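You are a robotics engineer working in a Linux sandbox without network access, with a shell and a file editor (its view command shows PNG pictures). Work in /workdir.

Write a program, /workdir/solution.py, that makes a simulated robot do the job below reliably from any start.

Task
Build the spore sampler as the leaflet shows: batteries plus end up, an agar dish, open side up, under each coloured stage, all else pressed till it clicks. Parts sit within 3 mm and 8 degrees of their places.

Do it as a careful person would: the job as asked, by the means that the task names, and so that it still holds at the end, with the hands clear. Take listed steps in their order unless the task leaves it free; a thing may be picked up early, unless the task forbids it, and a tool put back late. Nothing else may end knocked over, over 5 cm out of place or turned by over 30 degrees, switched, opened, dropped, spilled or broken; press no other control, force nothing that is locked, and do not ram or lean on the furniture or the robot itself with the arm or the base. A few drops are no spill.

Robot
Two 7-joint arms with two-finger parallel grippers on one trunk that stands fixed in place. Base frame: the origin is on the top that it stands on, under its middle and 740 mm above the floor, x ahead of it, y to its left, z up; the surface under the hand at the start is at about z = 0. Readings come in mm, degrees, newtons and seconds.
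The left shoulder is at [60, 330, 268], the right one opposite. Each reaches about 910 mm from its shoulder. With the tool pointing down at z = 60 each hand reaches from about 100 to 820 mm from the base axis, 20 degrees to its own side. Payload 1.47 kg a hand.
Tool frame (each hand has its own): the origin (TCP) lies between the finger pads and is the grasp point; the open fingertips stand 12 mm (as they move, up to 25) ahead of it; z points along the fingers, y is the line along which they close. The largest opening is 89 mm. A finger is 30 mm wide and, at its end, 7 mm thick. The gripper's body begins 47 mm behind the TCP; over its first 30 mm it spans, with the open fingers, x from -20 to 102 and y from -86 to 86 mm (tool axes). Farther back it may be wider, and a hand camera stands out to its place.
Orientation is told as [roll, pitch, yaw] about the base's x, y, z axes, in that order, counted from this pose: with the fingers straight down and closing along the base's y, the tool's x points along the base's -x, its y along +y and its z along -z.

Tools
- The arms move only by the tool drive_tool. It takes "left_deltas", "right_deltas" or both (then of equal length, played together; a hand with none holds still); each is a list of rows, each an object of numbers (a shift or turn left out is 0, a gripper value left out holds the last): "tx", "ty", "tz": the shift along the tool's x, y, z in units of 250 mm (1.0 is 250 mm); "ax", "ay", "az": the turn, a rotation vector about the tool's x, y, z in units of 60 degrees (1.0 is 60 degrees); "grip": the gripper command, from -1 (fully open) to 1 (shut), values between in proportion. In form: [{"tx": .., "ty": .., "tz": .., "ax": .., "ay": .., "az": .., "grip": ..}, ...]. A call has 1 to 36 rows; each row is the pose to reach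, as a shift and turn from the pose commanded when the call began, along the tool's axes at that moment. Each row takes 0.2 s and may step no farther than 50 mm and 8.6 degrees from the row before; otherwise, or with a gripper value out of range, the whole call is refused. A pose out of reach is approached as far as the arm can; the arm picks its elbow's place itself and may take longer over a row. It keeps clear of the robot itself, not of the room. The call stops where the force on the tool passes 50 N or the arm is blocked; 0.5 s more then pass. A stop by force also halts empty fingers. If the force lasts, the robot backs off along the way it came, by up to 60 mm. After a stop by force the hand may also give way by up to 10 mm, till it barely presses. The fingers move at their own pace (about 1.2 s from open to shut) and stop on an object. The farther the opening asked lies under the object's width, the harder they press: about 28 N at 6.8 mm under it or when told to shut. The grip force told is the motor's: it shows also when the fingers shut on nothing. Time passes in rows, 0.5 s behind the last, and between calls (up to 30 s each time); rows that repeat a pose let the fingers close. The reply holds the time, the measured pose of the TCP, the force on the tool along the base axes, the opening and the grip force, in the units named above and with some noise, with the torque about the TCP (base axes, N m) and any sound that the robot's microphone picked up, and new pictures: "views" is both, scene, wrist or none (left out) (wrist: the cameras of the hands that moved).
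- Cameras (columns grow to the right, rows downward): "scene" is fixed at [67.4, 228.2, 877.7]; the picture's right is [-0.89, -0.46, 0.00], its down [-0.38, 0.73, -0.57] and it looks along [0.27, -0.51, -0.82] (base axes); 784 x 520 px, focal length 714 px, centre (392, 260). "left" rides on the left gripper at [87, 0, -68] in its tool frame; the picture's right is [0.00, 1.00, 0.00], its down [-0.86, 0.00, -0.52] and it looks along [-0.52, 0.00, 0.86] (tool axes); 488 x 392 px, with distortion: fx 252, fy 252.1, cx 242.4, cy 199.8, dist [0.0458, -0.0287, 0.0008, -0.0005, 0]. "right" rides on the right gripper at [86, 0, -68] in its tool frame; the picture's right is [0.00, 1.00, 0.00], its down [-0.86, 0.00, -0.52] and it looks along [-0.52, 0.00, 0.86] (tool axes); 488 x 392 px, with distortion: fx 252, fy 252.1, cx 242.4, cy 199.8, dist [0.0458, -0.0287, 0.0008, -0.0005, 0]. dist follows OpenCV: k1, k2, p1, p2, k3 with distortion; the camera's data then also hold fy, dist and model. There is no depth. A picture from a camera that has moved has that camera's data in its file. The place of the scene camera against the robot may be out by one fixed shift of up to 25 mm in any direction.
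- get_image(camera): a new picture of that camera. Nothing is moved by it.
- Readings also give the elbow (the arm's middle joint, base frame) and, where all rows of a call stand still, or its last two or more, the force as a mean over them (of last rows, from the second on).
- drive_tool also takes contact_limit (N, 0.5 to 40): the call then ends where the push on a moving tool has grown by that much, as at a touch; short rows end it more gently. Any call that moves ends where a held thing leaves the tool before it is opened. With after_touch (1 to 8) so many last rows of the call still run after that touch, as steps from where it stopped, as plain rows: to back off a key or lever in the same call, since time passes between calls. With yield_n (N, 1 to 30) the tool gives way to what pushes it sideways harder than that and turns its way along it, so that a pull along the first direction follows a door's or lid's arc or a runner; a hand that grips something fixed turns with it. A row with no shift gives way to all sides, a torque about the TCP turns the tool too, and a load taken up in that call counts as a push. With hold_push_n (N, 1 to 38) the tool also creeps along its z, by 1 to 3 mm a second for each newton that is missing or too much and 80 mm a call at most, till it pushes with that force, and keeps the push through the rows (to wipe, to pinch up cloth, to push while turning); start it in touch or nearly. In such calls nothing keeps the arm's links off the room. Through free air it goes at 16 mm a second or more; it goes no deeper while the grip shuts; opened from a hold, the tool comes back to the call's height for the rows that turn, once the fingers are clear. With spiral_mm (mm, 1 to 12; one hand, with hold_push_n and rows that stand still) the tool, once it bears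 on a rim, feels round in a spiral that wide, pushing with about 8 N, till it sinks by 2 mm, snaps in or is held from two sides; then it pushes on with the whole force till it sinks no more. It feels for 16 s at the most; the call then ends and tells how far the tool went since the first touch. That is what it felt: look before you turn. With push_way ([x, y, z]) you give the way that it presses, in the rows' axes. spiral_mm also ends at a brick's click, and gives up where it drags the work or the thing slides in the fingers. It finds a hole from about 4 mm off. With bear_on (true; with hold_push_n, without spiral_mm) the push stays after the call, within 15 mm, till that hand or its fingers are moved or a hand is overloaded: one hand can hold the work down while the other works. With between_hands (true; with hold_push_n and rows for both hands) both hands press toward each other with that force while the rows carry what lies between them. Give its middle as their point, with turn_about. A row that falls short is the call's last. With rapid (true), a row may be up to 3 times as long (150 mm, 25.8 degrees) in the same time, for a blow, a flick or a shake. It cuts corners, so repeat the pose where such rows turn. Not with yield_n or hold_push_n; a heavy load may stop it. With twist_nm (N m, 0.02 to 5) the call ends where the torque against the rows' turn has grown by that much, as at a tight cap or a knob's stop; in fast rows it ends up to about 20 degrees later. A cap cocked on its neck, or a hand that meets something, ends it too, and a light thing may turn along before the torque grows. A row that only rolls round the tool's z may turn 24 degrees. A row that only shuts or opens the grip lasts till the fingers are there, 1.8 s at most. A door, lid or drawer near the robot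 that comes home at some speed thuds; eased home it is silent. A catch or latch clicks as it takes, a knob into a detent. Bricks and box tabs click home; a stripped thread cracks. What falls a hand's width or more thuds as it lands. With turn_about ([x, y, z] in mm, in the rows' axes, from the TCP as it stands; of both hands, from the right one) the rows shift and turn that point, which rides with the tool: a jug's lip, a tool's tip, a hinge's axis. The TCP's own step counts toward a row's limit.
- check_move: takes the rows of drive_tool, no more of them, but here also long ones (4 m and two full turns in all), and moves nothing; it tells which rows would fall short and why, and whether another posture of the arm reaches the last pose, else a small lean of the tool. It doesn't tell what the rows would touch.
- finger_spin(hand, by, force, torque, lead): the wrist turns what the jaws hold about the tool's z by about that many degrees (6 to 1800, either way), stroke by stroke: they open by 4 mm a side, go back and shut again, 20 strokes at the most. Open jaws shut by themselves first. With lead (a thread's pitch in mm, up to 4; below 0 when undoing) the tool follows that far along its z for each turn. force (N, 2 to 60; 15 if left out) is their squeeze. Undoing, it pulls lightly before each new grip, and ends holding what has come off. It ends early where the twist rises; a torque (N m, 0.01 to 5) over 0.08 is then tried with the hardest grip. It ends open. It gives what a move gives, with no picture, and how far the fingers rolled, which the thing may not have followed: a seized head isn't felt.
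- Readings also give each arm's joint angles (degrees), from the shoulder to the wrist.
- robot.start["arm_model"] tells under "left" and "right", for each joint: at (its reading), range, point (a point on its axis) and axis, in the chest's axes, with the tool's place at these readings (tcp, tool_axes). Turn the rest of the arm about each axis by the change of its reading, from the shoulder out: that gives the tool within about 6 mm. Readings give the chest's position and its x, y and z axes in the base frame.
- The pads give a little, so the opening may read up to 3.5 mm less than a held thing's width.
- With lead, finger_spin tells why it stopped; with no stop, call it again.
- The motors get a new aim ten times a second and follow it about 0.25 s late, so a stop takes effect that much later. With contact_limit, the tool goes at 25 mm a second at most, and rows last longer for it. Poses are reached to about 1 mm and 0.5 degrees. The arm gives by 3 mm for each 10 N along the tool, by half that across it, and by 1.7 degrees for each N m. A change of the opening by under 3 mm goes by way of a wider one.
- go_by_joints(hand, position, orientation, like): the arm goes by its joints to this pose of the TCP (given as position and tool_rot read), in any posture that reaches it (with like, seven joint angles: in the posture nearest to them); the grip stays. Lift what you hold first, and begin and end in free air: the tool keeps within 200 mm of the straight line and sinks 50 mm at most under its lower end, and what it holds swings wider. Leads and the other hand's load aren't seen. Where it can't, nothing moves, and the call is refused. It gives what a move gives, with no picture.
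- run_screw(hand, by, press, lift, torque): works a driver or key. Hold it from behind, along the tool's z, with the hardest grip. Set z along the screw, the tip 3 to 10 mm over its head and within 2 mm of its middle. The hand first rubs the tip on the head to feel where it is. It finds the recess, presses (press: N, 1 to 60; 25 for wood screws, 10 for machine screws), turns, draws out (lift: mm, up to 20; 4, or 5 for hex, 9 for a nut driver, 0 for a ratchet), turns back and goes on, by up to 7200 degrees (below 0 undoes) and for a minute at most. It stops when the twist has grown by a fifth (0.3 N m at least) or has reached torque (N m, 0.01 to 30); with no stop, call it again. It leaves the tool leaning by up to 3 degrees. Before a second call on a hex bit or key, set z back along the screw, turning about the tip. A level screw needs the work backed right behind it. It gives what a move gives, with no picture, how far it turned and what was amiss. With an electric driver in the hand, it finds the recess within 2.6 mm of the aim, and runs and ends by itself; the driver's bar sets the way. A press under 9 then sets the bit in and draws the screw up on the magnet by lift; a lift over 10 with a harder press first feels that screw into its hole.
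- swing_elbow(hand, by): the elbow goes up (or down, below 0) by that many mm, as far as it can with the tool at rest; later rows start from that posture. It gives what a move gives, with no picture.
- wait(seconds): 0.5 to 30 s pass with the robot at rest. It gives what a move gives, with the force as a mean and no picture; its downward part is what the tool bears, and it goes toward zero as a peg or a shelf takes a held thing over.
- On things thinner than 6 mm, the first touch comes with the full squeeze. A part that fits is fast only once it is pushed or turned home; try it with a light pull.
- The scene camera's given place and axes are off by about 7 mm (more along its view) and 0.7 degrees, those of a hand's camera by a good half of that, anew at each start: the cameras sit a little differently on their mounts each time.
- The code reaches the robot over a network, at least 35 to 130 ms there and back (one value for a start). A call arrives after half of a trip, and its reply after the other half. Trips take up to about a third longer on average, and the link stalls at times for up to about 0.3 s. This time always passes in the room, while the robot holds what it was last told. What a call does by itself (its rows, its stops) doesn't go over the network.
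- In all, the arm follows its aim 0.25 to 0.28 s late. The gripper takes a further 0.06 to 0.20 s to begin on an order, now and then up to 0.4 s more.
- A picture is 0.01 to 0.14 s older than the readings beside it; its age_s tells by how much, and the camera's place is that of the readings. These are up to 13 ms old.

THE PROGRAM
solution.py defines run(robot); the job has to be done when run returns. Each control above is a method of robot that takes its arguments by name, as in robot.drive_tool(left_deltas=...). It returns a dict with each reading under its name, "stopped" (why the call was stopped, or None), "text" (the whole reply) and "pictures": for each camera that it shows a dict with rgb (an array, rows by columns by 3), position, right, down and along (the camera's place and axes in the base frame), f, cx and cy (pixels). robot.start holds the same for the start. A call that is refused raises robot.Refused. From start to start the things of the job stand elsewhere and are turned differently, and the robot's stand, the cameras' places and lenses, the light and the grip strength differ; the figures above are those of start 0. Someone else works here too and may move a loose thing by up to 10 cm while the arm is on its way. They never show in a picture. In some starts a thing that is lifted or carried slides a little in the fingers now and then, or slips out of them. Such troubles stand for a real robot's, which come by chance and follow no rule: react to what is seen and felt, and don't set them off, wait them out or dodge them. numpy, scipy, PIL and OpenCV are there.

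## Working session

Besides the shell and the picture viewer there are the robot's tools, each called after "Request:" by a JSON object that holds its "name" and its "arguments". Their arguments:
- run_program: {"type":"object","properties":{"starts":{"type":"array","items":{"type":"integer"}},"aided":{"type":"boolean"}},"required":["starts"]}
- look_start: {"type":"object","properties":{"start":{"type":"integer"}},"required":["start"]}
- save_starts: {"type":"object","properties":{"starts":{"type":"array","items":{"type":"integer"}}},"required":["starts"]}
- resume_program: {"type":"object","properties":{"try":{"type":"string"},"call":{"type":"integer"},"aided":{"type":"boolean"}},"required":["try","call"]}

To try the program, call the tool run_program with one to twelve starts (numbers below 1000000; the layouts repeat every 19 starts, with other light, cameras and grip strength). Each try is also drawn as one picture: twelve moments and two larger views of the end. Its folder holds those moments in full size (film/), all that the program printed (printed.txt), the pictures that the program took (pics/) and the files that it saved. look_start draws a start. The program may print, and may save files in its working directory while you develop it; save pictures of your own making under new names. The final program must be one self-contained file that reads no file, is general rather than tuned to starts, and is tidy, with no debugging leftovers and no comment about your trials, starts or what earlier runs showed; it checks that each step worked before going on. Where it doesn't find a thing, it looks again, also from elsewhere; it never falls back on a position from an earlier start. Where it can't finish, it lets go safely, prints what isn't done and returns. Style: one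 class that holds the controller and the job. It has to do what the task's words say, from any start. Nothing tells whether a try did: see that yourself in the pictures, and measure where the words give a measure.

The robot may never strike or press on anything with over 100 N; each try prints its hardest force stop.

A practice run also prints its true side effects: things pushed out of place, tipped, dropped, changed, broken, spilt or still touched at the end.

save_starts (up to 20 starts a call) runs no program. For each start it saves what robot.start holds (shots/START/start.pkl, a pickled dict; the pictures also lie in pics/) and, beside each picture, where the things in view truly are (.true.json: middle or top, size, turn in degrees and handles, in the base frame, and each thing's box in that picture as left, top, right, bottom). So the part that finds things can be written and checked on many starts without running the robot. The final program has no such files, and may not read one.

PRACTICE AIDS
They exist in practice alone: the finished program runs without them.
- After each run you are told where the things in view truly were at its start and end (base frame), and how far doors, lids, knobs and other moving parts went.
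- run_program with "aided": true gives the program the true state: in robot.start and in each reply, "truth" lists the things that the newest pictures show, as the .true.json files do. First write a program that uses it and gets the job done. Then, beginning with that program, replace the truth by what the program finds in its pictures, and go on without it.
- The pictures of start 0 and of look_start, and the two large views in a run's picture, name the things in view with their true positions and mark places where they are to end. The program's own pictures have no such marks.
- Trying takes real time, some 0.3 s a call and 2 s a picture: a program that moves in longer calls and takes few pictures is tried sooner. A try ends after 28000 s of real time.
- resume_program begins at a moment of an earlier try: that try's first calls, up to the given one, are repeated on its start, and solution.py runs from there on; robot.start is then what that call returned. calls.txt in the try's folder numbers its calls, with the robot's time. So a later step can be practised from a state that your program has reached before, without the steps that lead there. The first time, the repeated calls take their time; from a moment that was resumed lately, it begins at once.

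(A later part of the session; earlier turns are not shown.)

```bash
cd /workdir; cat src/10_head.py src/15_geom.py src/17_shapes.py src/18_kit.py
```

```text
"""Builds the spore sampler of the leaflet with a two-armed robot.

The hand cameras map the table and are calibrated on the sampler's base. Each part
is then located by fitting its edges, gripped, measured in the fingers, lowered on
its seat by touch and checked. Lengths are in mm, angles in degrees, forces in N.
"""
from collections import Counter
from types import SimpleNamespace as Record

import cv2
import numpy as np
from scipy.spatial.transform import Rotation

# ---------------------------------------------------------------------- the robot
HANDS = ("left", "right")
OTHER = {"left": "right", "right": "left"}
SIDE = {"left": 1, "right": -1}
UP = np.array([0.0, 0.0, 1.0])
TOOL_DOWN = np.diag([-1.0, 1.0, -1.0])
FULL_OPENING = 88.8
CAMERA_PLACE = np.array([87.0, 0.0, -68.0])
CAMERA_PITCH = 31.2
CAMERA_AXIS = np.array([-0.518, 0.0, 0.855])
STAND = [  # x, y, half length, half width, rounding, bottom, top
    (0, 0, 0, 0, 50, 0, 60), (-10, 0, 85, 20, 7, 55, 102), (-15, 0, 15, 0, 24, 95, 900),
    (60, 330, 0, 0, 63, 0, 20), (60, -330, 0, 0, 63, 0, 20),
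    (60, 330, 0, 0, 57, 0, 320), (60, -330, 0, 0, 57, 0, 320)]


def unit(v):
    v = np.asarray(v, float)
    return v / (np.linalg.norm(v, axis=-1, keepdims=True) + 1e-12)


def turn(axis, degrees):
    """Rotation matrices about a unit axis, for one angle or an array of them."""
    x, y, z = axis
    k = np.array([[0, -z, y], [z, 0, -x], [-y, x, 0]], float)
    a = np.radians(degrees)[..., None, None]
    return np.eye(3) + np.sin(a) * k + (1 - np.cos(a)) * (k @ k)


def spin(vector):
    """Rotation matrix of a rotation vector in degrees."""
    return turn(unit(vector), np.linalg.norm(vector))


def turn_between(a, b):
    """Rotation vector, in degrees, that takes the axes a to the axes b."""
    return Rotation.from_matrix(b @ np.swapaxes(a, -1, -2)).as_rotvec(degrees=True)


def angle(a, b):
    return np.degrees(np.arccos(np.clip(np.sum(unit(a) * unit(b), -1), -1, 1)))


def heading(v):
    return np.degrees(np.arctan2(v[..., 1], v[..., 0]))


def swing(a, b):
    """The smallest rotation that takes the direction a to the direction b."""
    axis = np.cross(a, b)
    return turn(unit(axis) if np.linalg.norm(axis) > 1e-9 else (0, 1, 0), angle(a, b))


def tool_axes(yaw, pitch=0.0):
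    return turn(UP, yaw) @ turn((0, 1, 0), pitch) @ TOOL_DOWN


def fingertip(opening):
    """How far the fingertips stand ahead of the TCP: they swing on 55 mm links."""
    return np.sqrt(55 ** 2 - (opening / 2 - 8.9) ** 2) - 30.0


def block(x, y, a, b, r, bottom, top, yaw=0.0, lean=0.0):
    """An obstacle: a rectangle of half sizes a, b, grown by r; it may lean along x."""
    return np.array([[x, y, a, b, r, bottom, top, np.radians(yaw), lean]], float)


def gaps(points, blocks):
    """Distance of each point to the nearest of the blocks; negative inside one."""
    x, y, a, b, r, bottom, top, yaw, lean = blocks.T.astype(np.float32)
    p = np.asarray(points, np.float32)
    z = p[..., 2:3]
    dx, dy = p[..., 0:1] - x - lean * z, p[..., 1:2] - y
    u = np.abs(dx * np.cos(yaw) + dy * np.sin(yaw)) - a
    v = np.abs(dy * np.cos(yaw) - dx * np.sin(yaw)) - b
    side = np.sqrt(np.maximum(u, 0) ** 2 + np.maximum(v, 0) ** 2) + np.minimum(np.maximum(u, v), 0) - r
    height = np.maximum(z - top, bottom - z)
    outside = np.sqrt(np.maximum(side, 0) ** 2 + np.maximum(height, 0) ** 2)
    return (outside + np.minimum(np.maximum(side, height), 0)).min(-1, initial=999)


def grown(blocks, by):
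    return blocks + (0, 0, 0, 0, by, 0, by, 0, 0)


def hoop(r, z, x=0.0, y=0.0):
    """Points along a level circle, each followed by its tangent."""
    a = np.linspace(0, 2 * np.pi, int(np.clip(2 * r, 12, 36)), endpoint=False)
    return np.c_[x + r * np.cos(a), y + r * np.sin(a), z + 0 * a, -np.sin(a), np.cos(a), 0 * a]


def stroke(a, b):
    """Points along a straight edge, each followed by its tangent."""
    along = np.subtract(b, a)
    length = np.sqrt(along @ along)
    count = min(max(int(length / 4), 2), 24)
    points = a + np.outer(np.arange(count) + 0.5, along / count)
    return np.hstack([points, np.tile(along / length, (count, 1))])


def outline(a, b, z, x=0.0):
    corners = [(x + a, b, z), (x - a, b, z), (x - a, -b, z), (x + a, -b, z)]
    return np.vstack([stroke(corners[i - 1], corners[i]) for i in range(4)])


def patch(xs, ys, zs):
    return np.stack(np.meshgrid(xs, ys, zs), -1).reshape(-1, 3).astype(float)


def turned(name, section, **more):
    """A round part from its section: radius, height and the colour that begins there."""
    corners = np.array([row[:2] for row in section], float)
    inside = np.zeros((400, 160), np.uint8)
    cv2.fillPoly(inside, [np.rint(4 * corners + (0, 32)).astype(np.int32)], 1)
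    field = (cv2.distanceTransform(1 - inside, cv2.DIST_L2, 3)
             - cv2.distanceTransform(inside, cv2.DIST_L2, 3)) / 4

    def distance(p):
        rows = (4 * p[..., 2] + 32.5).astype(int).clip(0, 399)
        return field[rows, np.minimum(4 * np.hypot(p[..., 0], p[..., 1]) + 0.5, 159).astype(int)]

    paint, walls = {}, []
    for a, b, row in zip(corners, corners[1:], section):
        if b[1] - a[1] > 3:
            walls.append((a, b))
        for r, z in stroke(a, b)[::2, :2] if len(row) > 2 else ():
            paint[row[2]] = np.vstack([paint.get(row[2], np.zeros((0, 3))), hoop(r, z)[::3, :3]])
    radius, height = corners.max(0)
    edges = np.vstack([hoop(r, z) for r, z in corners if r > 0])
    return Record(**dict(name=name, edges=edges, hull=edges[:, :3], walls=walls, paint=paint,
                         distance=distance, height=height, radius=radius, tiers=[]) | more)


def boxy(name, a, b, height, bevel=(0, 0), **more):
    """A box of half sizes a and b."""
    solid = block(0, 0, a, b, 0, 0, height)
    posts = [stroke((x, y, 0), (x, y, height)) for x in (-a, a) for y in (-b, b)]
    edges = np.vstack([outline(a, b, 0.5), outline(a - bevel[0], b - bevel[1], height), *posts])
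    return Record(**dict(name=name, edges=edges, hull=patch((-a, a), (-b, b), (0, height)), walls=[],
                         paint={}, distance=lambda p: gaps(p, solid), height=height, radius=0,
                         tiers=[]) | more)


def thing_at(shape, place, axes):
    """A thing with the middle of its foot at this place."""
    return Record(shape=shape, place=np.array(place, float), axes=axes, tag=object(),
                  hand=None, seated=False, inspected=False)


def middle(thing):
    return thing.place + thing.axes[:, 2] * thing.shape.height / 2


def tilt(thing):
    return angle(thing.axes[:, 2], UP)


def blocks_of(thing):
    """Upright blocks that enclose a thing."""
    shape, axes = thing.shape, thing.axes
    if shape.tiers and tilt(thing) < 5:
        z = thing.place[2]
        return np.vstack([block(*(thing.place + x * axes[:, 0])[:2], a, b, r, z, z + top, heading(axes[:, 0]))
                          for x, a, b, r, top in shape.tiers])
    yaw = heading(axes[:, 2 if shape.radius else np.abs(axes[2]).argmin()])
    points = (thing.place + shape.hull @ axes.T) @ turn(UP, yaw)
    low, high = points.min(0), points.max(0)
    half = (high - low)[:2] / 2
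    r = min(shape.radius * abs(axes[2, 2]), *half)
    return block(*(turn(UP, yaw) @ (low + high))[:2] / 2, *(half - r), r, low[2], high[2], yaw)


def finger_boxes(opening):
    """The corners of the fingers' ends, shanks and links, in the tool's axes."""
    tip, y = fingertip(opening), opening / 2
    steps = [(0, 7, 0), (0, 9, 12), (0, 16, 42), (-10, 46, 72)]
    levels = [patch((-15.5, 15.5), (y + inner, y + outer), tip - back) for inner, outer, back in steps]
    boxes = [np.vstack(pair) for pair in zip(levels, levels[1:])]
    return boxes + [box * (1, -1, 1) for box in boxes]


def hand_balls(opening):
    """Balls that enclose the hand at this opening: x, y, z in the tool's axes, and radius."""
    tip, y = fingertip(opening), opening / 2
    knuckle = (0, np.interp(opening, (0, 26, 56, 89), (42, 54, 66, 76)),
               np.interp(opening, (0, 26, 56, 89), (-42, -43, -52, -66)))
    rods = [((-14, y + 1, tip - 1), (14, y + 1, tip - 1), 1, 5),
            ((-14, y + 6, tip - 1), (14, y + 6, tip - 1), 1, 5),
            ((-11, y + 4, tip - 10), (11, y + 4, tip - 10), 4, 3),
            ((-8, y + 7, tip - 22), (8, y + 7, tip - 22), 7.5, 2),
            ((-8, y + 8, tip - 36), (8, y + 8, tip - 36), 8.5, 2),
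            ((0, y + 17, tip - 48), knuckle, 12, 3), (knuckle, (0, 42, -95), 12, 3),
            ((0, 12, -67), (0, 36, -67), 22, 2), ((0, 16, -108), (0, 16, -108), 36, 1)]
    rods += [(np.multiply(a, (1, -1, 1)), np.multiply(b, (1, -1, 1)), r, n) for a, b, r, n in rods]
    rods += [((-39, 0, -92), (-39, 0, -110), 21, 2), ((91, 0, -80), (50, 0, -112), 23, 3),
             ((0, 0, -150), (0, 0, -270), 43, 4)]
    return np.vstack([np.c_[np.linspace(a, b, n), np.full(n, r)] for a, b, r, n in rods])


def changed(thing, **fields):
    return Record(**vars(thing) | fields)


# ---------------------------------------------------------------------- the kit
COLOURS = {  # hue, its tolerance, least and most saturation, least and most brightness
    "purple": (295, 45, 0.3, 1, 0.1, 1), "blue": (218, 18, 0.5, 1, 0.1, 1),
    "green": (115, 42, 0.4, 1, 0.1, 1), "yellow": (51, 12, 0.55, 1, 0.2, 1),
    "red": (2, 13, 0.55, 1, 0.15, 1), "orange": (20, 7, 0.58, 1, 0.2, 1),
    "amber": (33, 7, 0.66, 1, 0.2, 1), "moss": (110, 55, 0.15, 0.8, 0.05, 0.6),
    "warm": (31, 10, 0.2, 1, 0.2, 1), "wood": (35, 10, 0.24, 0.66, 0.25, 1), "grey": (0, 180, 0, 0.33, 0.25, 1),
    "black": (0, 180, 0, 0.4, 0, 0.45), "dyed": (215, 175, 0.45, 1, 0.1, 1)}
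STAGES = ("purple", "blue", "green", "yellow", "red")

# sign: what a thing is sought by: a colour, and the height and half sizes of its clearest outline.
SHAPES = {
    colour: turned(
        colour + " stage",
        [(0, 19, colour), (24.8, 19), (24.8, 0.3), (27.9, 0.7, colour), (27.9, 21.8, colour),
         (24.2, 22.3), (24.2, 26.3), (21, 26.3), (20.6, 22.4, colour), (0, 22.4)],
        sign=(colour, 22, 28, 28), tiers=[(0, 0, 0, 28, 22), (0, 0, 0, 24.5, 26.8)],
        grips=[(56, 4, 22)], lead=5, clicks=True)
    for colour in STAGES}
SHAPES.update(
    dish=turned(
        "agar dish",
        [(0, 0, "grey"), (19.4, 0), (19.6, 15), (17.9, 15), (18, 8.7, "warm"), (0, 8.7)],
        sign=("amber", 15, 19, 19), grips=[(39, 7, 15), (39, 2.5, 15)], lead=5, clicks=False),
    cap=turned(
        "dust cap",
        [(0, 12, "orange"), (10.4, 12), (10.4, 0.3), (13.4, 0.6, "orange"), (13.3, 15.7, "orange"),
         (0, 15.7)],
        sign=("orange", 16, 13.4, 13.4), grips=[(27, 3.5, 16)], lead=13, clicks=True),
    battery=turned(
        "battery",
        [(0, 0.8), (12.8, 0.8, "moss"), (12.9, 33.8), (12.8, 47.6, "grey"), (3.5, 48), (3.4, 49.8),
         (0, 49.8)],
        sign=("grey", 48, 12.8, 12.8), grips=[(26, 40, 47.6), (26, 12, 47.6)], lead=35, clicks=False),
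    meter=turned(
        "flow meter",
        [(0, 1.2), (4.7, 1.2, "black"), (4.9, 13.2), (9.3, 13.2, "black"), (9.3, 23),
         (9.2, 67.6, "black"), (9.2, 74.8, "black"), (0, 74.8)],
        sign=("black", 75, 9.2, 9.2), grips=[(18.6, 50, 75), (18.6, 28, 75)], lead=13, clicks=True),
    cone=turned(
        "inlet cone",
        [(7.3, 25, "grey"), (24.8, 10), (24.8, 0), (27.9, 0), (27.9, 11.9, "grey"), (9.9, 26.9),
         (9.7, 39.6), (7.3, 40)],
        sign=("grey", 12, 28, 28), tiers=[(0, 0, 0, r, top) for r, top in
                                           ((28, 16), (23, 21), (17, 27), (10, 40))],
        grips=[(20, 28.3, 40), (56, 2.5, 12)], lead=5, clicks=True),
    cover=boxy(
        "battery cover", 21.4, 38.5, 21.2, bevel=(0.1, 0.65), sign=("black", 22, 21.8, 38.6),
        grips=[(43, 4, 21.6), (77, 4, 21.6)], lead=5, clicks=True,
        paint={"black": patch((-18, 0, 18), np.linspace(-35, 35, 6), (0, 21.6))}))
BASE = boxy(
    "base", 100, 50, 46, sign=("grey", 50, 22.5, 22.5),
    tiers=[(0, 100, 50, 0, 46), (66, 18, 35, 0, 50.5), (-5, 0, 0, 24.5, 51)],
    edges=np.vstack([outline(100, 50, 46.2), hoop(13.5, 45.4, 66, 16), hoop(13.5, 45.4, 66, -16),
                     hoop(5.35, 45.4, -74)]),
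    paint={"grey": patch(np.linspace(-92, 40, 9), (-42, -30, 30, 42), 46)})
BOARD = boxy("board", 170, 317, 9, edges=outline(170, 317, 9))
LEAFLET = boxy("leaflet", 0.5, 210, 297, paint={"near busy": patch(-1, np.arange(-200, 201, 10), (20, 50, 80, 110))})

# The leaflet's steps: the part, and the place of its foot in the base's axes.
STEPS = [("battery", (66, 16, 12)), ("battery", (66, -16, 12)), ("cover", (66, 0, 46)),
         *[(kind, (-5, 0, 46 + 22 * i)) for i, colour in enumerate(STAGES) for kind in ("dish", colour)],
         ("cone", (-5, 0, 156)), ("cap", (-5, 0, 183)), ("meter", (-74, 0, 33))]
COUNTS = Counter(kind for kind, _ in STEPS)
CELL, MAP_CORNER, MAP_SIZE = 3.0, (-30.0, -900.0), (260, 600)
MAP_SPOTS = MAP_CORNER + CELL * np.stack(np.meshgrid(*map(np.arange, MAP_SIZE)), -1)
SURE = 0.4
RANGE = 330


def cell_of(points):
    """Column and row on the table's maps."""
    return np.rint((points[..., :2] - MAP_CORNER) / CELL).astype(int).T.tolist()


HOVER, CRUISE, RELEASE = 80, 98, 9
ATTEMPTS = 12
ROUND = ((-100, 0), (100, 0), (35, 25), (-155, 30), (-35, 0), (155, 0))
LEANS = ((15, 5), (30, 10), (30, 0), (45, 10), (45, 0), (45, -4), (60, 0))
```

```bash
cd /workdir; cat src/20_motion.py src/30_vision.py
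```

```text
class SporeSampler:
    """The controller and the job."""

    def __init__(self, robot):
        self.robot = robot
        self.state = robot.start
        self.chest = np.array(robot.start["chest position"], float)
        self.arms = {hand: self.arm_model(hand) for hand in HANDS}
        self.aim = {hand: self.pose(hand) for hand in HANDS}
        self.mount = {hand: np.zeros(6) for hand in HANDS}
        self.held = dict.fromkeys(HANDS)
        self.sounds = []
        self.fixtures = np.vstack([block(*row) for row in STAND])
        self.cloths = self.fixtures[:0]
        self.board = self.base = None
        self.parts, self.failures = [], []
        self.active = None

    # ------------------------------------------------------------------ kinematics
    def arm_model(self, hand):
        """The arm's joints in the base frame, with all of them at zero."""
        model = self.robot.start["arm_model"][hand]
        points = np.array(model["point"] + [model["tcp"]], float) + self.chest
        axes = np.vstack([unit(model["axis"]), model["tool_axes"]])
        for i, reading in enumerate(model["at"]):
            back = turn(axes[i], -reading)
            points[i + 1:] = points[i] + (points[i + 1:] - points[i]) @ back.T
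            axes[i + 1:] = axes[i + 1:] @ back.T
        return Record(shoulder=points[0], links=np.diff(points, axis=0), axes=axes[:7],
                      tool=axes[7:].T, limits=np.array(model["range"], float))

    def forward(self, hand, q):
        """Joint points (the TCP last), joint axes and tool axes for rows of angles."""
        arm = self.arms[hand]
        axes, points = [], [np.tile(arm.shoulder, (len(q), 1))]
        frame = np.tile(np.eye(3), (len(q), 1, 1))
        for i in range(7):
            axes.append(frame @ arm.axes[i])
            frame = frame @ turn(arm.axes[i], q[:, i])
            points.append(points[-1] + frame @ arm.links[i])
        return np.stack(points, 1), np.stack(axes, 1), frame @ arm.tool

    def inverse(self, hand, positions, axes):
        """Elbow-up joint angles for tool poses, and how far each keeps from a limit."""
        arm = self.arms[hand]
        positions, axes = np.reshape(positions, (-1, 3)), np.reshape(axes, (-1, 3, 3))
        out = positions - 200 * axes[:, :, 2] - arm.shoulder
        bearing = np.degrees(np.arctan2(out[:, 1], out[:, 0]))
        yaw = np.degrees(np.arctan2(-axes[:, 0, 1], axes[:, 1, 1]))
        q = np.tile([0.0, 0, 0, 110, 0, 70, 0], (len(out), 1))
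        q[:, 0], q[:, 6] = bearing * arm.axes[0, 2], (bearing - yaw + 180) * arm.axes[6, 2]
        moved = [0, 1, 3, 4, 5, 6]
        for _ in range(16):
            points, joints, tool = self.forward(hand, q)
            miss = np.hstack([positions - points[:, 7], 200 * np.radians(turn_between(tool, axes))])
            if np.abs(miss).max() < 0.1:
                break
            j = np.dstack([np.cross(joints, points[:, 7:] - points[:, :7]), 200 * joints])[:, moved]
            step = np.linalg.solve(j @ j.transpose(0, 2, 1) + 60 * np.eye(6), j @ miss[..., None])
            step = np.degrees(step[..., 0])
            q[:, moved] += step * np.minimum(1, 25 / np.abs(step).max(1, keepdims=True).clip(1e-9))
        q[:, [0, 4, 6]] = (q[:, [0, 4, 6]] + 180) % 360 - 180
        room = np.minimum(q - arm.limits[:, 0], arm.limits[:, 1] - q).min(1)
        room = np.minimum(room, np.minimum(q[:, 3] - 24, np.abs(q[:, 5]) - 4))
        return q, np.where(np.abs(miss).max(1) < 0.5, room, -99)

    # ------------------------------------------------------------------ readings
    def pose(self, hand):
        axes = Rotation.from_euler("xyz", self.state[hand + "_tool_rot"], degrees=True).as_matrix()
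        return np.array(self.state[hand + "_position"], float), axes @ TOOL_DOWN

    def joints(self, hand):
        return np.array(self.state[hand + "_joint angles"], float)

    def opening(self, hand):
        return self.state[hand + "_gripper_width"]

    def force(self, hand):
        return np.array(self.state[hand + "_wrist_force"], float)

    def take(self, reply):
        self.state = reply
        self.sounds += [word.strip() for word in str(reply.get("heard") or "").split(",") if word]
        return reply["stopped"]

    # ------------------------------------------------------------------ moves
    def drive(self, hand, position, axes=None, pace=40.0, opening=None, rest=0, **options):
        """A straight move of the tool, pace mm to a row. Returns why it stopped, if it did."""
        start, frame = self.aim[hand]
        axes = frame if axes is None else axes
        shift, twist = (position - start) @ frame, turn_between(frame, axes) @ frame
        count = int(np.ceil(max(np.linalg.norm(shift) / pace, np.linalg.norm(twist) / 7, 1)))
        count = min(count, 36 - rest)
        rows = []
        for i in [*range(1, count + 1)] + [count] * rest:
            values = np.r_[shift / 250, twist / 60] * i / count
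            rows.append(dict(zip(("tx", "ty", "tz", "ax", "ay", "az"), values.tolist())))
            if opening is not None:
                rows[-1]["grip"] = float(np.clip(1 - 2 * opening / FULL_OPENING, -1, 1))
        stopped = self.take(self.robot.drive_tool(**{hand + "_deltas": rows}, **options))
        short = np.linalg.norm(self.pose(hand)[0] - position) > 12
        self.aim[hand] = self.pose(hand) if stopped or short else (np.array(position, float), axes)
        return stopped or ("fell short" if short else None)

    def shift(self, hand, by, **options):
        return self.drive(hand, self.aim[hand][0] + by, **options)

    def set_opening(self, hand, opening):
        return self.shift(hand, 0, opening=opening)

    def go(self, hand, position, axes, q):
        """A move by the joints. Returns why it failed, if it did."""
        angles = Rotation.from_matrix(axes @ TOOL_DOWN).as_euler("xyz", degrees=True)
        try:
            stopped = self.take(self.robot.go_by_joints(
                hand=hand, position=np.asarray(position, float).tolist(),
                orientation=angles.tolist(), like=q.tolist()))
        except self.robot.Refused as refusal:
            return str(refusal)
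        self.aim[hand] = self.pose(hand) if stopped else (np.array(position, float), axes)
        return stopped

    # ------------------------------------------------------------------ pictures
    def view_of(self, hand, picture):
        """A picture freed of distortion, with the state of the hand that took it."""
        lens = np.array([[picture["f"], 0, picture["cx"]],
                         [0, picture.get("fy", picture["f"]), picture["cy"]], [0, 0, 1]], float)
        rgb = np.asarray(picture["rgb"], np.uint8)
        maps = cv2.initUndistortRectifyMap(lens, np.array(picture.get("dist", [0] * 5), float),
                                           None, lens, rgb.shape[1::-1], cv2.CV_32FC1)
        u, _, v = np.linalg.svd(np.array([picture[k] for k in ("right", "down", "along")], float).T)
        held = self.held[hand] and self.in_room(hand)
        return Record(rgb=cv2.remap(rgb, *maps, cv2.INTER_CUBIC, borderMode=cv2.BORDER_REPLICATE),
                      lens=lens, place=np.array(picture["position"], float), axes=u @ v, hand=hand,
                      tool=self.pose(hand), opening=self.opening(hand), held=held, layers={})

    def snap(self, hand):
        return self.view_of(hand, self.robot.get_image(camera=hand)["pictures"][hand])

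    def camera(self, view):
        mount = self.mount[view.hand]
        return view.place + view.axes @ mount[:3], view.axes @ spin(mount[3:])

    def project(self, view, points):
        """Pixels and depths of points."""
        eye, axes = self.camera(view)
        p = (points - eye) @ (view.lens @ axes.T).T
        return p[..., :2] / np.maximum(p[..., 2:], 1), p[..., 2]

    def layer(self, view, name):
        """A map of the picture: where it is free of the hand, its edges, or one colour."""
        if name not in view.layers:
            make = dict(free=self.free_map, edges=self.edge_map, contours=self.contours).get(name)
            view.layers[name] = make(view) if make else self.colour_map(view, name)
        return view.layers[name]

    def free_map(self, view):
        free = np.zeros(view.rgb.shape[:2], np.uint8)
        free[7:-7, 7:-7] = 1
        position, axes = view.tool
        lumps = [position + box @ axes.T for box in finger_boxes(view.opening)]
        if view.held:
            lumps.append(view.held.place + view.held.shape.hull @ view.held.axes.T)
        for lump in lumps:
            hull = cv2.convexHull(self.project(view, lump)[0].clip(-3000, 3000).astype(np.int32))
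            cv2.fillConvexPoly(free, hull, 0)
            cv2.polylines(free, [hull], True, 0, 8 if self.mount[view.hand].any() else 36)
        return free

    @staticmethod
    def edge_map(view):
        """Each pixel's edge direction at twice its angle, longer for a clearer edge."""
        image = cv2.GaussianBlur(np.sqrt(view.rgb.astype(np.float32) + 10) * 20, None, 0.7)
        gx, gy = (cv2.Sobel(image, -1, i, 1 - i, scale=0.125) for i in (1, 0))
        xx, yy, xy = (cv2.transform(p, np.ones((1, 3))) for p in (gx * gx, gy * gy, gx * gy))
        return cv2.GaussianBlur(np.dstack([xx - yy, 2 * xy]) / (xx + yy + 30)[..., None], None, 0.7)

    def contours(self, view):
        """The pixels on sharp edges, and for each a pixel farther along its edge."""
        image = cv2.GaussianBlur((np.sqrt(view.rgb + 10.0) * 15.5).astype(np.uint8), None, 0.7)
        rows, columns = np.nonzero(cv2.Canny(image, 12, 24, L2gradient=True) & self.layer(view, "free"))
        across = np.arctan2(*self.layer(view, "edges")[rows, columns, ::-1].T) / 2
        pixels = np.c_[columns, rows, np.ones(len(rows))]
        return np.stack([pixels, pixels + np.c_[-np.sin(across), np.cos(across), 0 * across]])

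    def colour_map(self, view, name):
        if name == "busy":
            return (np.linalg.norm(self.layer(view, "edges"), axis=2) > 0.4).astype(np.uint8)
        if name.startswith("near "):
            return cv2.dilate(self.layer(view, name[5:]), np.ones((11, 11)))
        if "hsv" not in view.layers:
            view.layers["hsv"] = cv2.split(cv2.cvtColor(view.rgb, cv2.COLOR_RGB2HSV_FULL))
        hue, saturation, value = view.layers["hsv"]
        middle_hue, tolerance, *limits = COLOURS[name]
        near = np.abs((np.arange(256) * 360 / 256 - middle_hue + 180) % 360 - 180) <= tolerance
        least_s, most_s, least_v, most_v = (int(255 * limit) for limit in limits)
        return (near[hue] & (saturation >= least_s) & (saturation <= most_s)
                & (value >= least_v) & (value <= most_v)).astype(np.uint8)

    @staticmethod
    def pick(image, pixels):
        """The map's values at these pixels; those of its border for pixels beyond it."""
        at = (pixels + 0.5).astype(int)
        return image[at[..., 1].clip(0, image.shape[0] - 1), at[..., 0].clip(0, image.shape[1] - 1)]

    # ------------------------------------------------------------------ edge fitting
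    def in_sight(self, view, thing, points, grazing, screens=None):
        """Which points of a thing, given in its own axes, neither it nor a screen hides."""
        rays = unit((self.camera(view)[0] - thing.place) @ thing.axes - points)
        steps = np.array([1.5, 3, 5, 8, 12, 17, 23, 30, 40, 55])
        depth = thing.shape.distance(points[:, None] + rays[:, None] * steps[:, None])
        seen = (depth > np.minimum(grazing * steps, 1) - 0.4).all(1)
        if screens is not None and len(screens):
            probes = points[seen, None] + rays[seen, None] * np.arange(4, 200, 14)[:, None]
            seen[seen] = gaps(thing.place + probes @ thing.axes.T, screens).min(1) > 0
        return seen

    def edges_seen(self, view, thing, screens=None):
        """The edges that a thing shows in a view: points, pixels and normals in the picture."""
        eye = (self.camera(view)[0] - thing.place) @ thing.axes
        rims = [thing.shape.edges[:0]]
        for (r0, z0), (r1, z1) in thing.shape.walls:
            cosine = (r0 + (r1 - r0) / (z1 - z0) * (eye[2] - z0)) / (np.hypot(*eye[:2]) + 1e-9)
            for side in (-1, 1) if abs(cosine) < 0.95 else ():
                a = np.arctan2(eye[1], eye[0]) + side * np.arccos(cosine)
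                out = np.array([np.cos(a), np.sin(a), 0])
                rims.append(stroke(r0 * out + z0 * UP, r1 * out + z1 * UP))
        edges = np.vstack([thing.shape.edges, *rims])
        grazing = np.where(np.arange(len(edges)) < len(thing.shape.edges), 0.06, 0)[:, None]
        edges = edges[self.in_sight(view, thing, edges[:, :3], grazing, screens)]
        points = thing.place + edges[:, :3] @ thing.axes.T
        pixels, depth = self.project(view, points)
        ahead = self.project(view, points + edges[:, 3:] @ thing.axes.T)[0] - pixels
        good = (np.linalg.norm(ahead, axis=1) * depth > 0.35 * view.lens[0, 0]) & (depth > 20)
        return points[good], pixels[good], unit(ahead[good, ::-1] * (1, -1))

    @staticmethod
    def edge_offsets(view, pixels, normals, reach):
        """How far along its normal the clearest near edge lies from each pixel, and its weight."""
        steps = np.arange(-reach - 1.5, reach + 1.6, 0.5)
        across = pixels[:, None] + steps[:, None] * normals[:, None]
        strip = sum(cv2.remap(view.rgb, (across + side * normals[:, None, ::-1] * (1, -1))
                              .astype(np.float32), None, cv2.INTER_CUBIC).astype(np.float32)
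                    for side in (-1, 0, 1)) / 3
        slope = np.sqrt(((strip[:, 2:] - strip[:, :-2]) ** 2).mean(2))
        before, here, after = slope[:, :-2], slope[:, 1:-1], slope[:, 2:]
        merit = (here >= before) * (here > after) * np.sqrt(here)
        merit *= np.exp(-(steps[2:-2] / reach) ** 2)
        at = np.arange(len(pixels)), merit.argmax(1)
        bend = np.minimum(before[at] - 2 * here[at] + after[at], -1e-6)
        offsets = steps[2:-2][at[1]] + np.clip(0.25 * (before[at] - after[at]) / bend, -0.3, 0.3)
        return offsets, (merit[at] > 0) * np.clip(here[at] / 8 - 0.3, 0, 1)

    def fit(self, thing, views, slack, reaches=(4, 3, 2, 1.5), frame=np.eye(3), calibrate=False):
        """A copy of the thing, moved till its edges lie on those of the pictures.

        slack tells how far it may be off along and about the frame's axes. With
        calibrate, the mount of the camera that took the views is fitted as well.
        """
        thing = Record(**vars(thing))
        screens = self.screens(thing)
        stiffness = 1 / np.r_[slack, [6, 6, 6, 1, 1, 1] if calibrate else []].clip(1e-3) ** 2
        moved = np.r_[np.zeros(6), self.mount[views[0].hand] if calibrate else []]
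        for reach in reaches:
            rows, offsets, weights = [np.zeros((0, len(moved)))], [[]], [[]]
            pivot = middle(thing)
            for view in views:
                points, pixels, normals = self.edges_seen(view, thing, screens)
                usable = self.usable(view, thing, pixels)
                if not usable.any():
                    continue
                points, pixels, normals = points[usable], pixels[usable], normals[usable]
                eye, axes = self.camera(view)
                pull = np.c_[normals, -(normals * pixels).sum(1)] @ view.lens @ axes.T
                pull /= ((points - eye) @ axes[:, 2])[:, None]
                columns = [pull @ frame, np.radians(np.cross(points - pivot, pull)) @ frame]
                if calibrate:
                    columns += [-pull @ axes, -np.radians(np.cross(points - eye, pull)) @ axes]
                offset, weight = self.edge_offsets(view, pixels, normals, reach)
                rows, offsets, weights = rows + [np.hstack(columns)], offsets + [offset], weights + [weight]
            rows, offsets, weights = np.vstack(rows), np.hstack(offsets), np.hstack(weights)
            step, misses = np.zeros(len(moved)), 0.3 * offsets
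            for _ in range(4):
                weighted = rows.T * weights / (1 + (3.5 * misses / reach) ** 2)
                step = np.linalg.solve(weighted @ rows + np.diag(stiffness),
                                       weighted @ offsets - stiffness * moved)
                misses = offsets - rows @ step
            moved += step
            twist = spin(frame @ step[3:6])
            thing.place = pivot + frame @ step[:3] + twist @ (thing.place - pivot)
            thing.axes = twist @ thing.axes
            if calibrate:
                self.mount[views[0].hand] = moved[6:].copy()
        thing.match = (weights * (np.abs(misses) < 0.7)).sum() / max(len(misses), 20)
        return thing

    def usable(self, view, thing, pixels):
        """Which of a thing's pixels lie in the picture, and not behind the hand."""
        if thing.hand == view.hand:
            return ((pixels > 7) & (pixels < np.array(view.rgb.shape[1::-1]) - 8)).all(-1)
        return self.pick(self.layer(view, "free"), pixels) > 0
```

```bash
cd /workdir; cat src/35_find.py src/40_plan.py
```

```text
    # ------------------------------------------------------------------ finding things
    def screens(self, thing):
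        """The blocks of the other things near one, which may hide it."""
        near = [blocks_of(other) for other in [self.base, *self.parts]
                if other and other.tag is not thing.tag and not thing.hand
                and np.linalg.norm((other.place - thing.place)[:2]) < 150]
        return grown(np.vstack(near), -1) if near else None

    def overhead(self, views, colour, level):
        """Maps of one level: the share of the views that show the colour there, and their count."""
        total = 0
        for view in views:
            eye, axes = self.camera(view)
            cells = np.c_[CELL * np.eye(3)[:, :2], np.r_[MAP_CORNER, level] - eye]
            free = self.layer(view, "free")
            both = cv2.warpPerspective(
                np.dstack([self.layer(view, colour) & free, free]), view.lens @ axes.T @ cells,
                MAP_SIZE, flags=cv2.WARP_INVERSE_MAP | cv2.INTER_NEAREST)
            near = cv2.circle(np.zeros(both.shape[:2], np.uint8), cell_of(eye), int(RANGE / CELL), 1, -1)
            total = total + both * near[..., None]
        shown, count = cv2.split(total.astype(np.float32))
        return shown / (count + 0.3), count

    def votes(self, views, level, distance):
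        """A map of one level: how much edge lies at this distance round each spot, facing it."""
        total = np.zeros(MAP_SIZE[::-1], np.float32)
        for view in views:
            eye, axes = self.camera(view)
            rays = self.layer(view, "contours") @ np.linalg.inv(view.lens).T @ axes.T
            here, ahead = rays[..., :2] * (level - eye[2]) / np.minimum(rays[..., 2:], -1e-3)
            near = np.hypot(*here.T) < RANGE
            here, along = here[near] + eye[:2], (ahead - here)[near]
            for side in (-distance, distance):
                at = np.array(cell_of(here + unit(along[:, ::-1]) * (side, -side)))
                inside = ((at >= 0) & (at < np.c_[list(MAP_SIZE)])).all(0)
                np.add.at(total, tuple(at[::-1, inside]), np.hypot(*along[inside].T).clip(0, 2.5))
        return cv2.GaussianBlur(total, None, 0.9)

    def spots(self, views, colour, level, radii, count):
        """The likeliest places of an outline of these half sizes, with this colour within."""
        share, seen = self.overhead(views, colour, level)
        votes = {radius: self.votes(views, level, radius) for radius in radii}
        merit = np.sqrt(votes[radii[0]] * votes[radii[1]]) / (seen + 1.5)
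        merit -= cv2.GaussianBlur(merit, None, 4)
        merit *= 0.1 + cv2.GaussianBlur(share, None, 0.5 * min(radii) / CELL)
        peaks = (merit == cv2.dilate(merit, np.ones((9, 9)))) & (merit > 0)
        places = np.c_[MAP_SPOTS[peaks], np.full(peaks.sum(), level)][np.argsort(-merit[peaks])[:200]]
        free = gaps(places - (0, 0, max(level - 60, 5)), self.obstacles()) > 3
        return list(places[free][:count])

    def best_views(self, views, point, count):
        """The nearest views that show the point."""
        seen = [(self.project(view, point), view) for view in views]
        seen = [(depth * (1 + (np.linalg.norm(pixel - view.lens[:2, 2]) / 260) ** 4), i)
                for i, ((pixel, depth), view) in enumerate(seen)
                if depth > 50 and self.pick(self.layer(view, "free"), pixel)]
        return [views[i] for _, i in sorted(seen)[:count]]

    def likeness(self, thing, views, shifts=np.zeros((1, 3))):
        """How well the pictures show the thing's edges and colours, for each shift of it."""
        sums = np.zeros((4, len(shifts)))
        screens = self.screens(thing)
        for view in views:
            points, _, normals = self.edges_seen(view, thing, screens)
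            doubled = np.c_[normals[:, 0] ** 2 - normals[:, 1] ** 2, 2 * normals.prod(1)]
            at = self.project(view, points + shifts[:, None])[0]
            usable = self.usable(view, thing, at)
            agreement = (self.pick(self.layer(view, "edges"), at) * doubled).sum(-1)
            sums[:2] += (agreement * usable).sum(1), usable.sum(1)
            for colour, points in thing.shape.paint.items():
                points = points[self.in_sight(view, thing, points, 0.15, screens)]
                at = self.project(view, thing.place + points @ thing.axes.T + shifts[:, None])[0]
                usable = self.usable(view, thing, at)
                sums[2:] += (self.pick(self.layer(view, colour), at) * usable).sum(1), usable.sum(1)
        likeness = sums[0] / (sums[1] + 10) * (sums[2] + 2) / (sums[3] + 4)
        return likeness, likeness * np.sqrt(sums[1]) * (1 if thing.axes[2, 2] > 0.7 else 0.87)

    @staticmethod
    def stances(shape):
        """The ways that a thing may be turned where it rests: the usual ones, then the others."""
        def ways(lean, step, axis=(0, 1, 0), end=360):
            return list(turn(UP, np.arange(0, end, step)) @ turn(axis, lean))

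        if shape is BASE:
            return [ways(0, 4)]
        if not shape.radius:
            return [ways(0, 9, end=180) + ways(14, 12) + ways(10, 12, (1, 0, 0)),
                    ways(90, 9, end=180) + ways(90, 9, (1, 0, 0), 180)]
        return [ways(0, 360) + ways(180, 360) + ways(18, 60),
                ways(90, 15) + ways(123, 20) * (shape is SHAPES["cone"])]

    def search(self, shape, spot, views, floor=0.0):
        """The best account of the pictures by a thing of this shape near the spot."""
        floor = max(floor, self.ground(spot))
        views = self.best_views(views, np.r_[spot[:2], floor + shape.height / 2], 1 if shape is BASE else 4)
        shifts = patch(*[np.arange(-12, 13, 3)] * 2, 0)
        slack = [9, 9, 15, 0, 0, 5] if shape is BASE else [4, 4, 3, 8, 8, 8]
        best = None
        for stances in self.stances(shape) if views else ():
            guesses = []
            for axes in stances:
                place = spot[:2] - axes[:2, 2] * shape.height / 2
                guess = thing_at(shape, np.r_[place, floor - (shape.hull @ axes[2]).min()], axes)
                evidence = self.likeness(guess, views, shifts)[1]
                guess.place += shifts[evidence.argmax()]
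                guesses.append((evidence.max(), guess))
            for _, guess in sorted(guesses, key=lambda pair: -pair[0])[:3]:
                found = self.judged(self.fit(guess, views, slack, (5, 3, 2, 1.5)), views)
                best = found if not best or found.evidence > best.evidence else best
            if best.likeness > SURE:
                break
        return best

    def judged(self, thing, views):
        thing.likeness, thing.evidence = (score[0] for score in self.likeness(thing, views))
        return thing

    def ground(self, point):
        """The height of what a loose thing at this point would rest on."""
        under = [blocks_of(thing)[0] for thing in (self.board, self.base) if thing]
        return max([row[6] for row in under if gaps(np.r_[point[:2], row[6]], row[None]) <= 0.01] + [0])

    def obstacles(self):
        return np.vstack([self.fixtures, *map(blocks_of, filter(None, [self.base, *self.parts]))])

    def find_base(self, views):
        """The base, sought by its steel ring."""
        colour, level, *radii = BASE.sign
        for spot in self.spots(views, colour, level + 7, radii, 12):
            base = self.search(BASE, spot, views)
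            if base and base.likeness > 0.5:
                return base
        return None

    def find_fixtures(self, views):
        """Map the board with its block, the leaflet behind it and the cloths."""
        wood = self.overhead(views, "wood", 9)[0]
        inner, outer = (cv2.blur(wood, (int(340 / CELL) + k, int(634 / CELL) + k)) for k in (0, 10))
        at = np.unravel_index((inner - 0.9 * outer).argmax(), wood.shape)
        self.board = self.fit(thing_at(BOARD, np.r_[MAP_SPOTS[at], 0], np.eye(3)), views,
                              [20, 20, 0, 0, 0, 3], (12, 8, 4, 2))
        place, axes = self.board.place, self.board.axes
        leaflet = thing_at(LEAFLET, place + axes @ (173.5, 0, 8), axes @ turn((0, 1, 0), 30.6))
        shifts = patch(np.arange(-6, 19, 3), np.arange(-150, 151, 3), 0)
        leaflet.place += shifts[self.likeness(leaflet, views, shifts)[1].argmax()]
        leaflet = self.fit(leaflet, views, [5, 5, 0, 0, 0, 3], (8, 5, 3, 2))
        yaw = np.degrees(np.arctan2(-leaflet.axes[0, 1], leaflet.axes[1, 1]))
        x, y, _ = leaflet.place + turn(UP, yaw) @ (-3, 0, 0)
        self.fixtures = np.vstack([
            *[block(*row) for row in STAND], block(x + 90, y, 90, 210, 2, 0, 268, yaw, 0.59),
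            block(*(place + axes @ (-98, -10, 0))[:2], 19, 19, 0, 0, 26)])
        cloth = cv2.blur(self.overhead(views, "dyed", 25)[0], (5, 5)) > 0.45
        depth = cv2.distanceTransform(cloth.astype(np.uint8), cv2.DIST_L2, 3) * CELL
        cores = (depth > 42) & (gaps(np.dstack([MAP_SPOTS, depth * 0 + 25]), self.fixtures) > 0)
        cores[np.arange(len(cores)) % 5 > 0] = cores[:, np.arange(cores.shape[1]) % 5 > 0] = False
        self.cloths = np.vstack([self.fixtures[:0], *[
            block(*spot, 0, 0, r - 4, 0, 55) for spot, r in zip(MAP_SPOTS[cores], depth[cores])]])

    def missing(self):
        """How many parts of each kind are at no known place."""
        known = self.parts + [part for part in self.held.values() if part]
        return COUNTS - Counter(kind for kind in SHAPES for part in known if part.shape is SHAPES[kind])

    def find_parts(self, views, floor=0.0):
        """Add the missing parts, as far as the pictures show them."""
        for thorough in False, True:
            for kind, wanted in self.missing().items():
                shape = SHAPES[kind]
                colour, level, *radii = shape.sign
                spots = self.spots(views, colour, floor + level + 4.5, radii, wanted + 1 + 2 * thorough)
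                if thorough:
                    lying = shape.radius or radii[1], shape.height / 2
                    level = floor + (shape.radius or radii[0]) + 4.5
                    spots += self.spots(views, next(iter(shape.paint)), level, lying, wanted + 3)
                found = []
                for spot in spots:
                    if thorough or sum(part.likeness > SURE for part in found) < wanted:
                        found += filter(None, [self.search(shape, spot, views, floor)])
                for part in sorted(found, key=lambda part: -part.likeness):
                    sure = part.likeness > SURE and tilt(part) < 40
                    if (kind in self.missing() and (sure or thorough and part.likeness > 0.3)
                            and gaps(middle(part), self.obstacles()) > 3):
                        self.parts.append(self.settled(part))

    def settled(self, part):
        """The part, set level on the ground if it is nearly so."""
        ground, rims = self.ground(part.place), part.place + part.shape.hull @ part.axes.T
        astride = len({self.ground(point) for point in rims[::max(1, len(rims) // 30)]}) > 1
        if tilt(part) < (4 if astride else 12) and abs(part.place[2] - ground) < 5:
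            return changed(part, place=np.r_[middle(part)[:2], ground], axes=turn(UP, heading(part.axes[:, 0])))
        if part.shape.radius:
            return changed(part, axes=turn(UP, heading(part.axes[:, 2])) @ turn((0, 1, 0), tilt(part)))
        return part

    def forget(self, part):
        self.parts = [other for other in self.parts if other.tag is not part.tag]

    def remember(self, part):
        self.forget(part)
        self.parts.append(part)

    # ------------------------------------------------------------------ planning
    def in_room(self, hand, pose=None):
        """The part in a hand, as it lies in the room with the tool at this pose."""
        position, axes = pose or self.pose(hand)
        part = self.held[hand]
        return changed(part, place=position + axes @ part.place, axes=axes @ part.axes)

    def body(self, hand, q, openings, load=None):
        """Balls that enclose the forearm, the hand and its load, for rows of joint angles."""
        points, _, axes = self.forward(hand, q)
        balls = np.vstack([hand_balls(opening) for opening in openings])
        if load:
            hull = load.place + load.shape.hull[::max(1, len(load.shape.hull) // 40)] @ load.axes.T
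            balls = np.vstack([balls, np.c_[hull, np.zeros(len(hull))]])
        forearm = np.linspace(points[:, 3], points[:, 5], 5, axis=1)
        centres = points[:, 7:] + balls[:, :3] @ axes.transpose(0, 2, 1)
        return np.hstack([centres, forearm]), np.r_[balls[:, 3], [55] * 5]

    def surroundings(self, without=None):
        """All that a hand must keep off; loose parts with a margin."""
        things = [thing for thing in [self.base, *self.parts]
                  if thing and not (without and thing.tag is without.tag)]
        return np.vstack([self.fixtures, *[
            grown(blocks_of(thing), 0 if thing.seated or thing is self.base else 2) for thing in things]])

    @staticmethod
    def room_for(centres, radii, blocks):
        """The gap between each ball and the nearest block, up to 40."""
        flat = centres.reshape(-1, 3)
        low, high = flat.min(0), flat.max(0)
        size = np.hypot(blocks[:, 2], blocks[:, 3]) + blocks[:, 4] + blocks[:, 8] * blocks[:, 6] + 95
        near = (np.abs(blocks[:, :2] - (low + high)[:2] / 2) < (high - low)[:2] / 2 + size[:, None]).all(1)
        return np.minimum(gaps(centres, blocks[near]) - radii, 40)

    def ways(self, hand, hold, target, openings, least=0.5):
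        """The tool poses at which a part held so lies as the target does, the best first."""
        turns = np.arange(0, 360, 15 if target.shape.radius else 180)
        axes = target.axes @ turn(UP, turns) @ hold.axes.T
        positions = target.place - axes @ hold.place
        good = axes[:, 2, 2] < -0.3
        if not good.any():
            return []
        positions, axes = positions[good], axes[good]
        q, limits = self.inverse(hand, np.vstack([positions, positions + HOVER * UP]), np.vstack([axes, axes]))
        q, limits = q[:len(axes)], limits.reshape(2, -1).min(0)
        centres, radii = self.body(hand, q, openings)
        room = self.room_for(centres, radii, self.surroundings(target))
        floor = np.minimum(self.room_for(centres, radii, blocks_of(self.board)), centres[..., 2] - radii)
        cloth = self.room_for(centres, radii, self.cloths).min(1)
        tight = room - np.where(radii > 10, 3, 0)
        cost = ((4 / (np.maximum(tight, 0) + 2) ** 2).sum(1) + np.maximum(6 - cloth, 0) * 0.5
                + np.maximum(25 - limits, 0) / 5 + angle(axes[:, :, 2], -UP) / 10
                + np.abs(q[:, 6] - self.joints(hand)[6]) / 200)
        good = (limits > 4) & (tight.min(1) > least) & (floor.min(1) > least + 0.5)
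        return [Record(cost=cost[i], position=positions[i], axes=axes[i])
                for i in np.argsort(cost) if good[i]]

    @staticmethod
    def holds(part):
        """The ways to have a part between the fingers, in the tool's axes."""
        for rank, (width, low, high) in enumerate(part.shape.grips):
            for lean, aside in [(0, 0), *[(sign * a, b) for a, b in LEANS for sign in (1, -1)]]:
                tool = tool_axes(0 if rank else 90, lean)
                level = low + (15 - aside) * abs(tool[2, 0])
                if level < high - 4:
                    end = np.array([-aside * np.sign(tool[2, 0]), 0, fingertip(width)])
                    yield changed(part, place=end - tool.T @ (level * UP), axes=tool.T, width=width,
                                  cost=4 * rank + abs(lean) / 10 + max(0, 8 + level - high))

    def plan_grip(self, part, targets, hands=HANDS):
        """The best way to grip a part so that it can be put at one of the targets."""
        best = None
        for hold in sorted(self.holds(part), key=lambda hold: hold.cost):
            for hand in hands:
                cost = hold.cost + 2 * (hand != self.active)
                for spare in (12, 7) if not best or cost < best.cost else ():
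                    picks = [way for way in self.ways(hand, hold, part, (hold.width, hold.width + spare))
                             if not self.refused(hand, way)]
                    if picks:
                        break
                else:
                    continue
                cost += picks[0].cost + 3 * (spare < 12)
                for target in targets if not best or cost < best.cost else ():
                    puts = self.ways(hand, hold, target, (hold.width, hold.width + RELEASE))
                    if puts and (not best or cost + puts[0].cost < best.cost):
                        best = Record(cost=cost + puts[0].cost, hand=hand, hold=hold, target=target,
                                      opening=hold.width + spare, way=picks[0], put=puts[0])
                    if puts:
                        break
        return best

    def refused(self, hand, way):
        """Whether the arm has failed to reach much the same pose before."""
        return any(hand == other and np.linalg.norm(way.position - position) < 15
                   and np.linalg.norm(turn_between(way.axes, axes)) < 25
                   for other, position, axes in self.failures)

    def is_free(self, hand, position, axes):
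        """Whether the arm can stand at this pose, well clear of everything."""
        q, limits = self.inverse(hand, position, axes)
        centres, radii = self.body(hand, q, [self.opening(hand)], self.held[hand])
        return (limits[0] > 2 and (centres[..., 2] - radii).min() > CRUISE - 8
                and self.room_for(centres, radii, self.surroundings()).min() > 20)

    def path_is_clear(self, hand, stops):
        """Whether the hand keeps clear while its joints go straight through these stops."""
        q = np.vstack([np.linspace(a, b, 2 + int((np.abs(b - a) / (2, 2, 3, 3, 6, 6, 12)).max()))
                       for a, b in zip(stops, stops[1:])])
        centres, radii = self.body(hand, q, [self.opening(hand)], self.held[hand])
        other = self.body(OTHER[hand], self.joints(OTHER[hand])[None], [FULL_OPENING])[0][0, -9:]
        blocks = np.vstack([self.surroundings(), *[block(x, y, 0, 0, 70, z - 70, z + 70) for x, y, z in other]])
        room = np.minimum(self.room_for(centres, radii, blocks), centres[..., 2] - radii - CRUISE + 15).min(1)
        return room.min() >= min(15, min(room[0], room[-1]) - 1) and room.min() > 5

    def travel(self, hand, position, axes):
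        """Bring the tool to a pose in free air: up, across and down. Tells whether it got there."""
        start, frame = self.aim[hand]
        bearing = heading(position - self.arms[hand].shoulder)
        via = self.arms[hand].shoulder + turn(UP, bearing) @ (380, 0, 130), tool_axes(bearing)
        for detour, level in [(d, z) for d in ([], [via]) for z in range(100, 440, 40)]:
            poses = [(np.r_[start[:2], max(start[2], level)], frame), *detour,
                     (np.r_[position[:2], max(position[2], level)], axes)]
            q, limits = self.inverse(hand, [p for p, _ in poses], [a for _, a in poses])
            if poses[0][0][2] == start[2]:
                q[0], limits[0] = self.joints(hand), 9
            if limits.min() > 1 and self.path_is_clear(hand, q):
                break
        else:
            return False
        if level > start[2] and self.drive(hand, poses[0][0]):
            return False
        if any(self.go(hand, *pose, angles) for pose, angles in zip(poses[1:], q[1:])):
            return False
        return level <= position[2] or not self.drive(hand, position)
```

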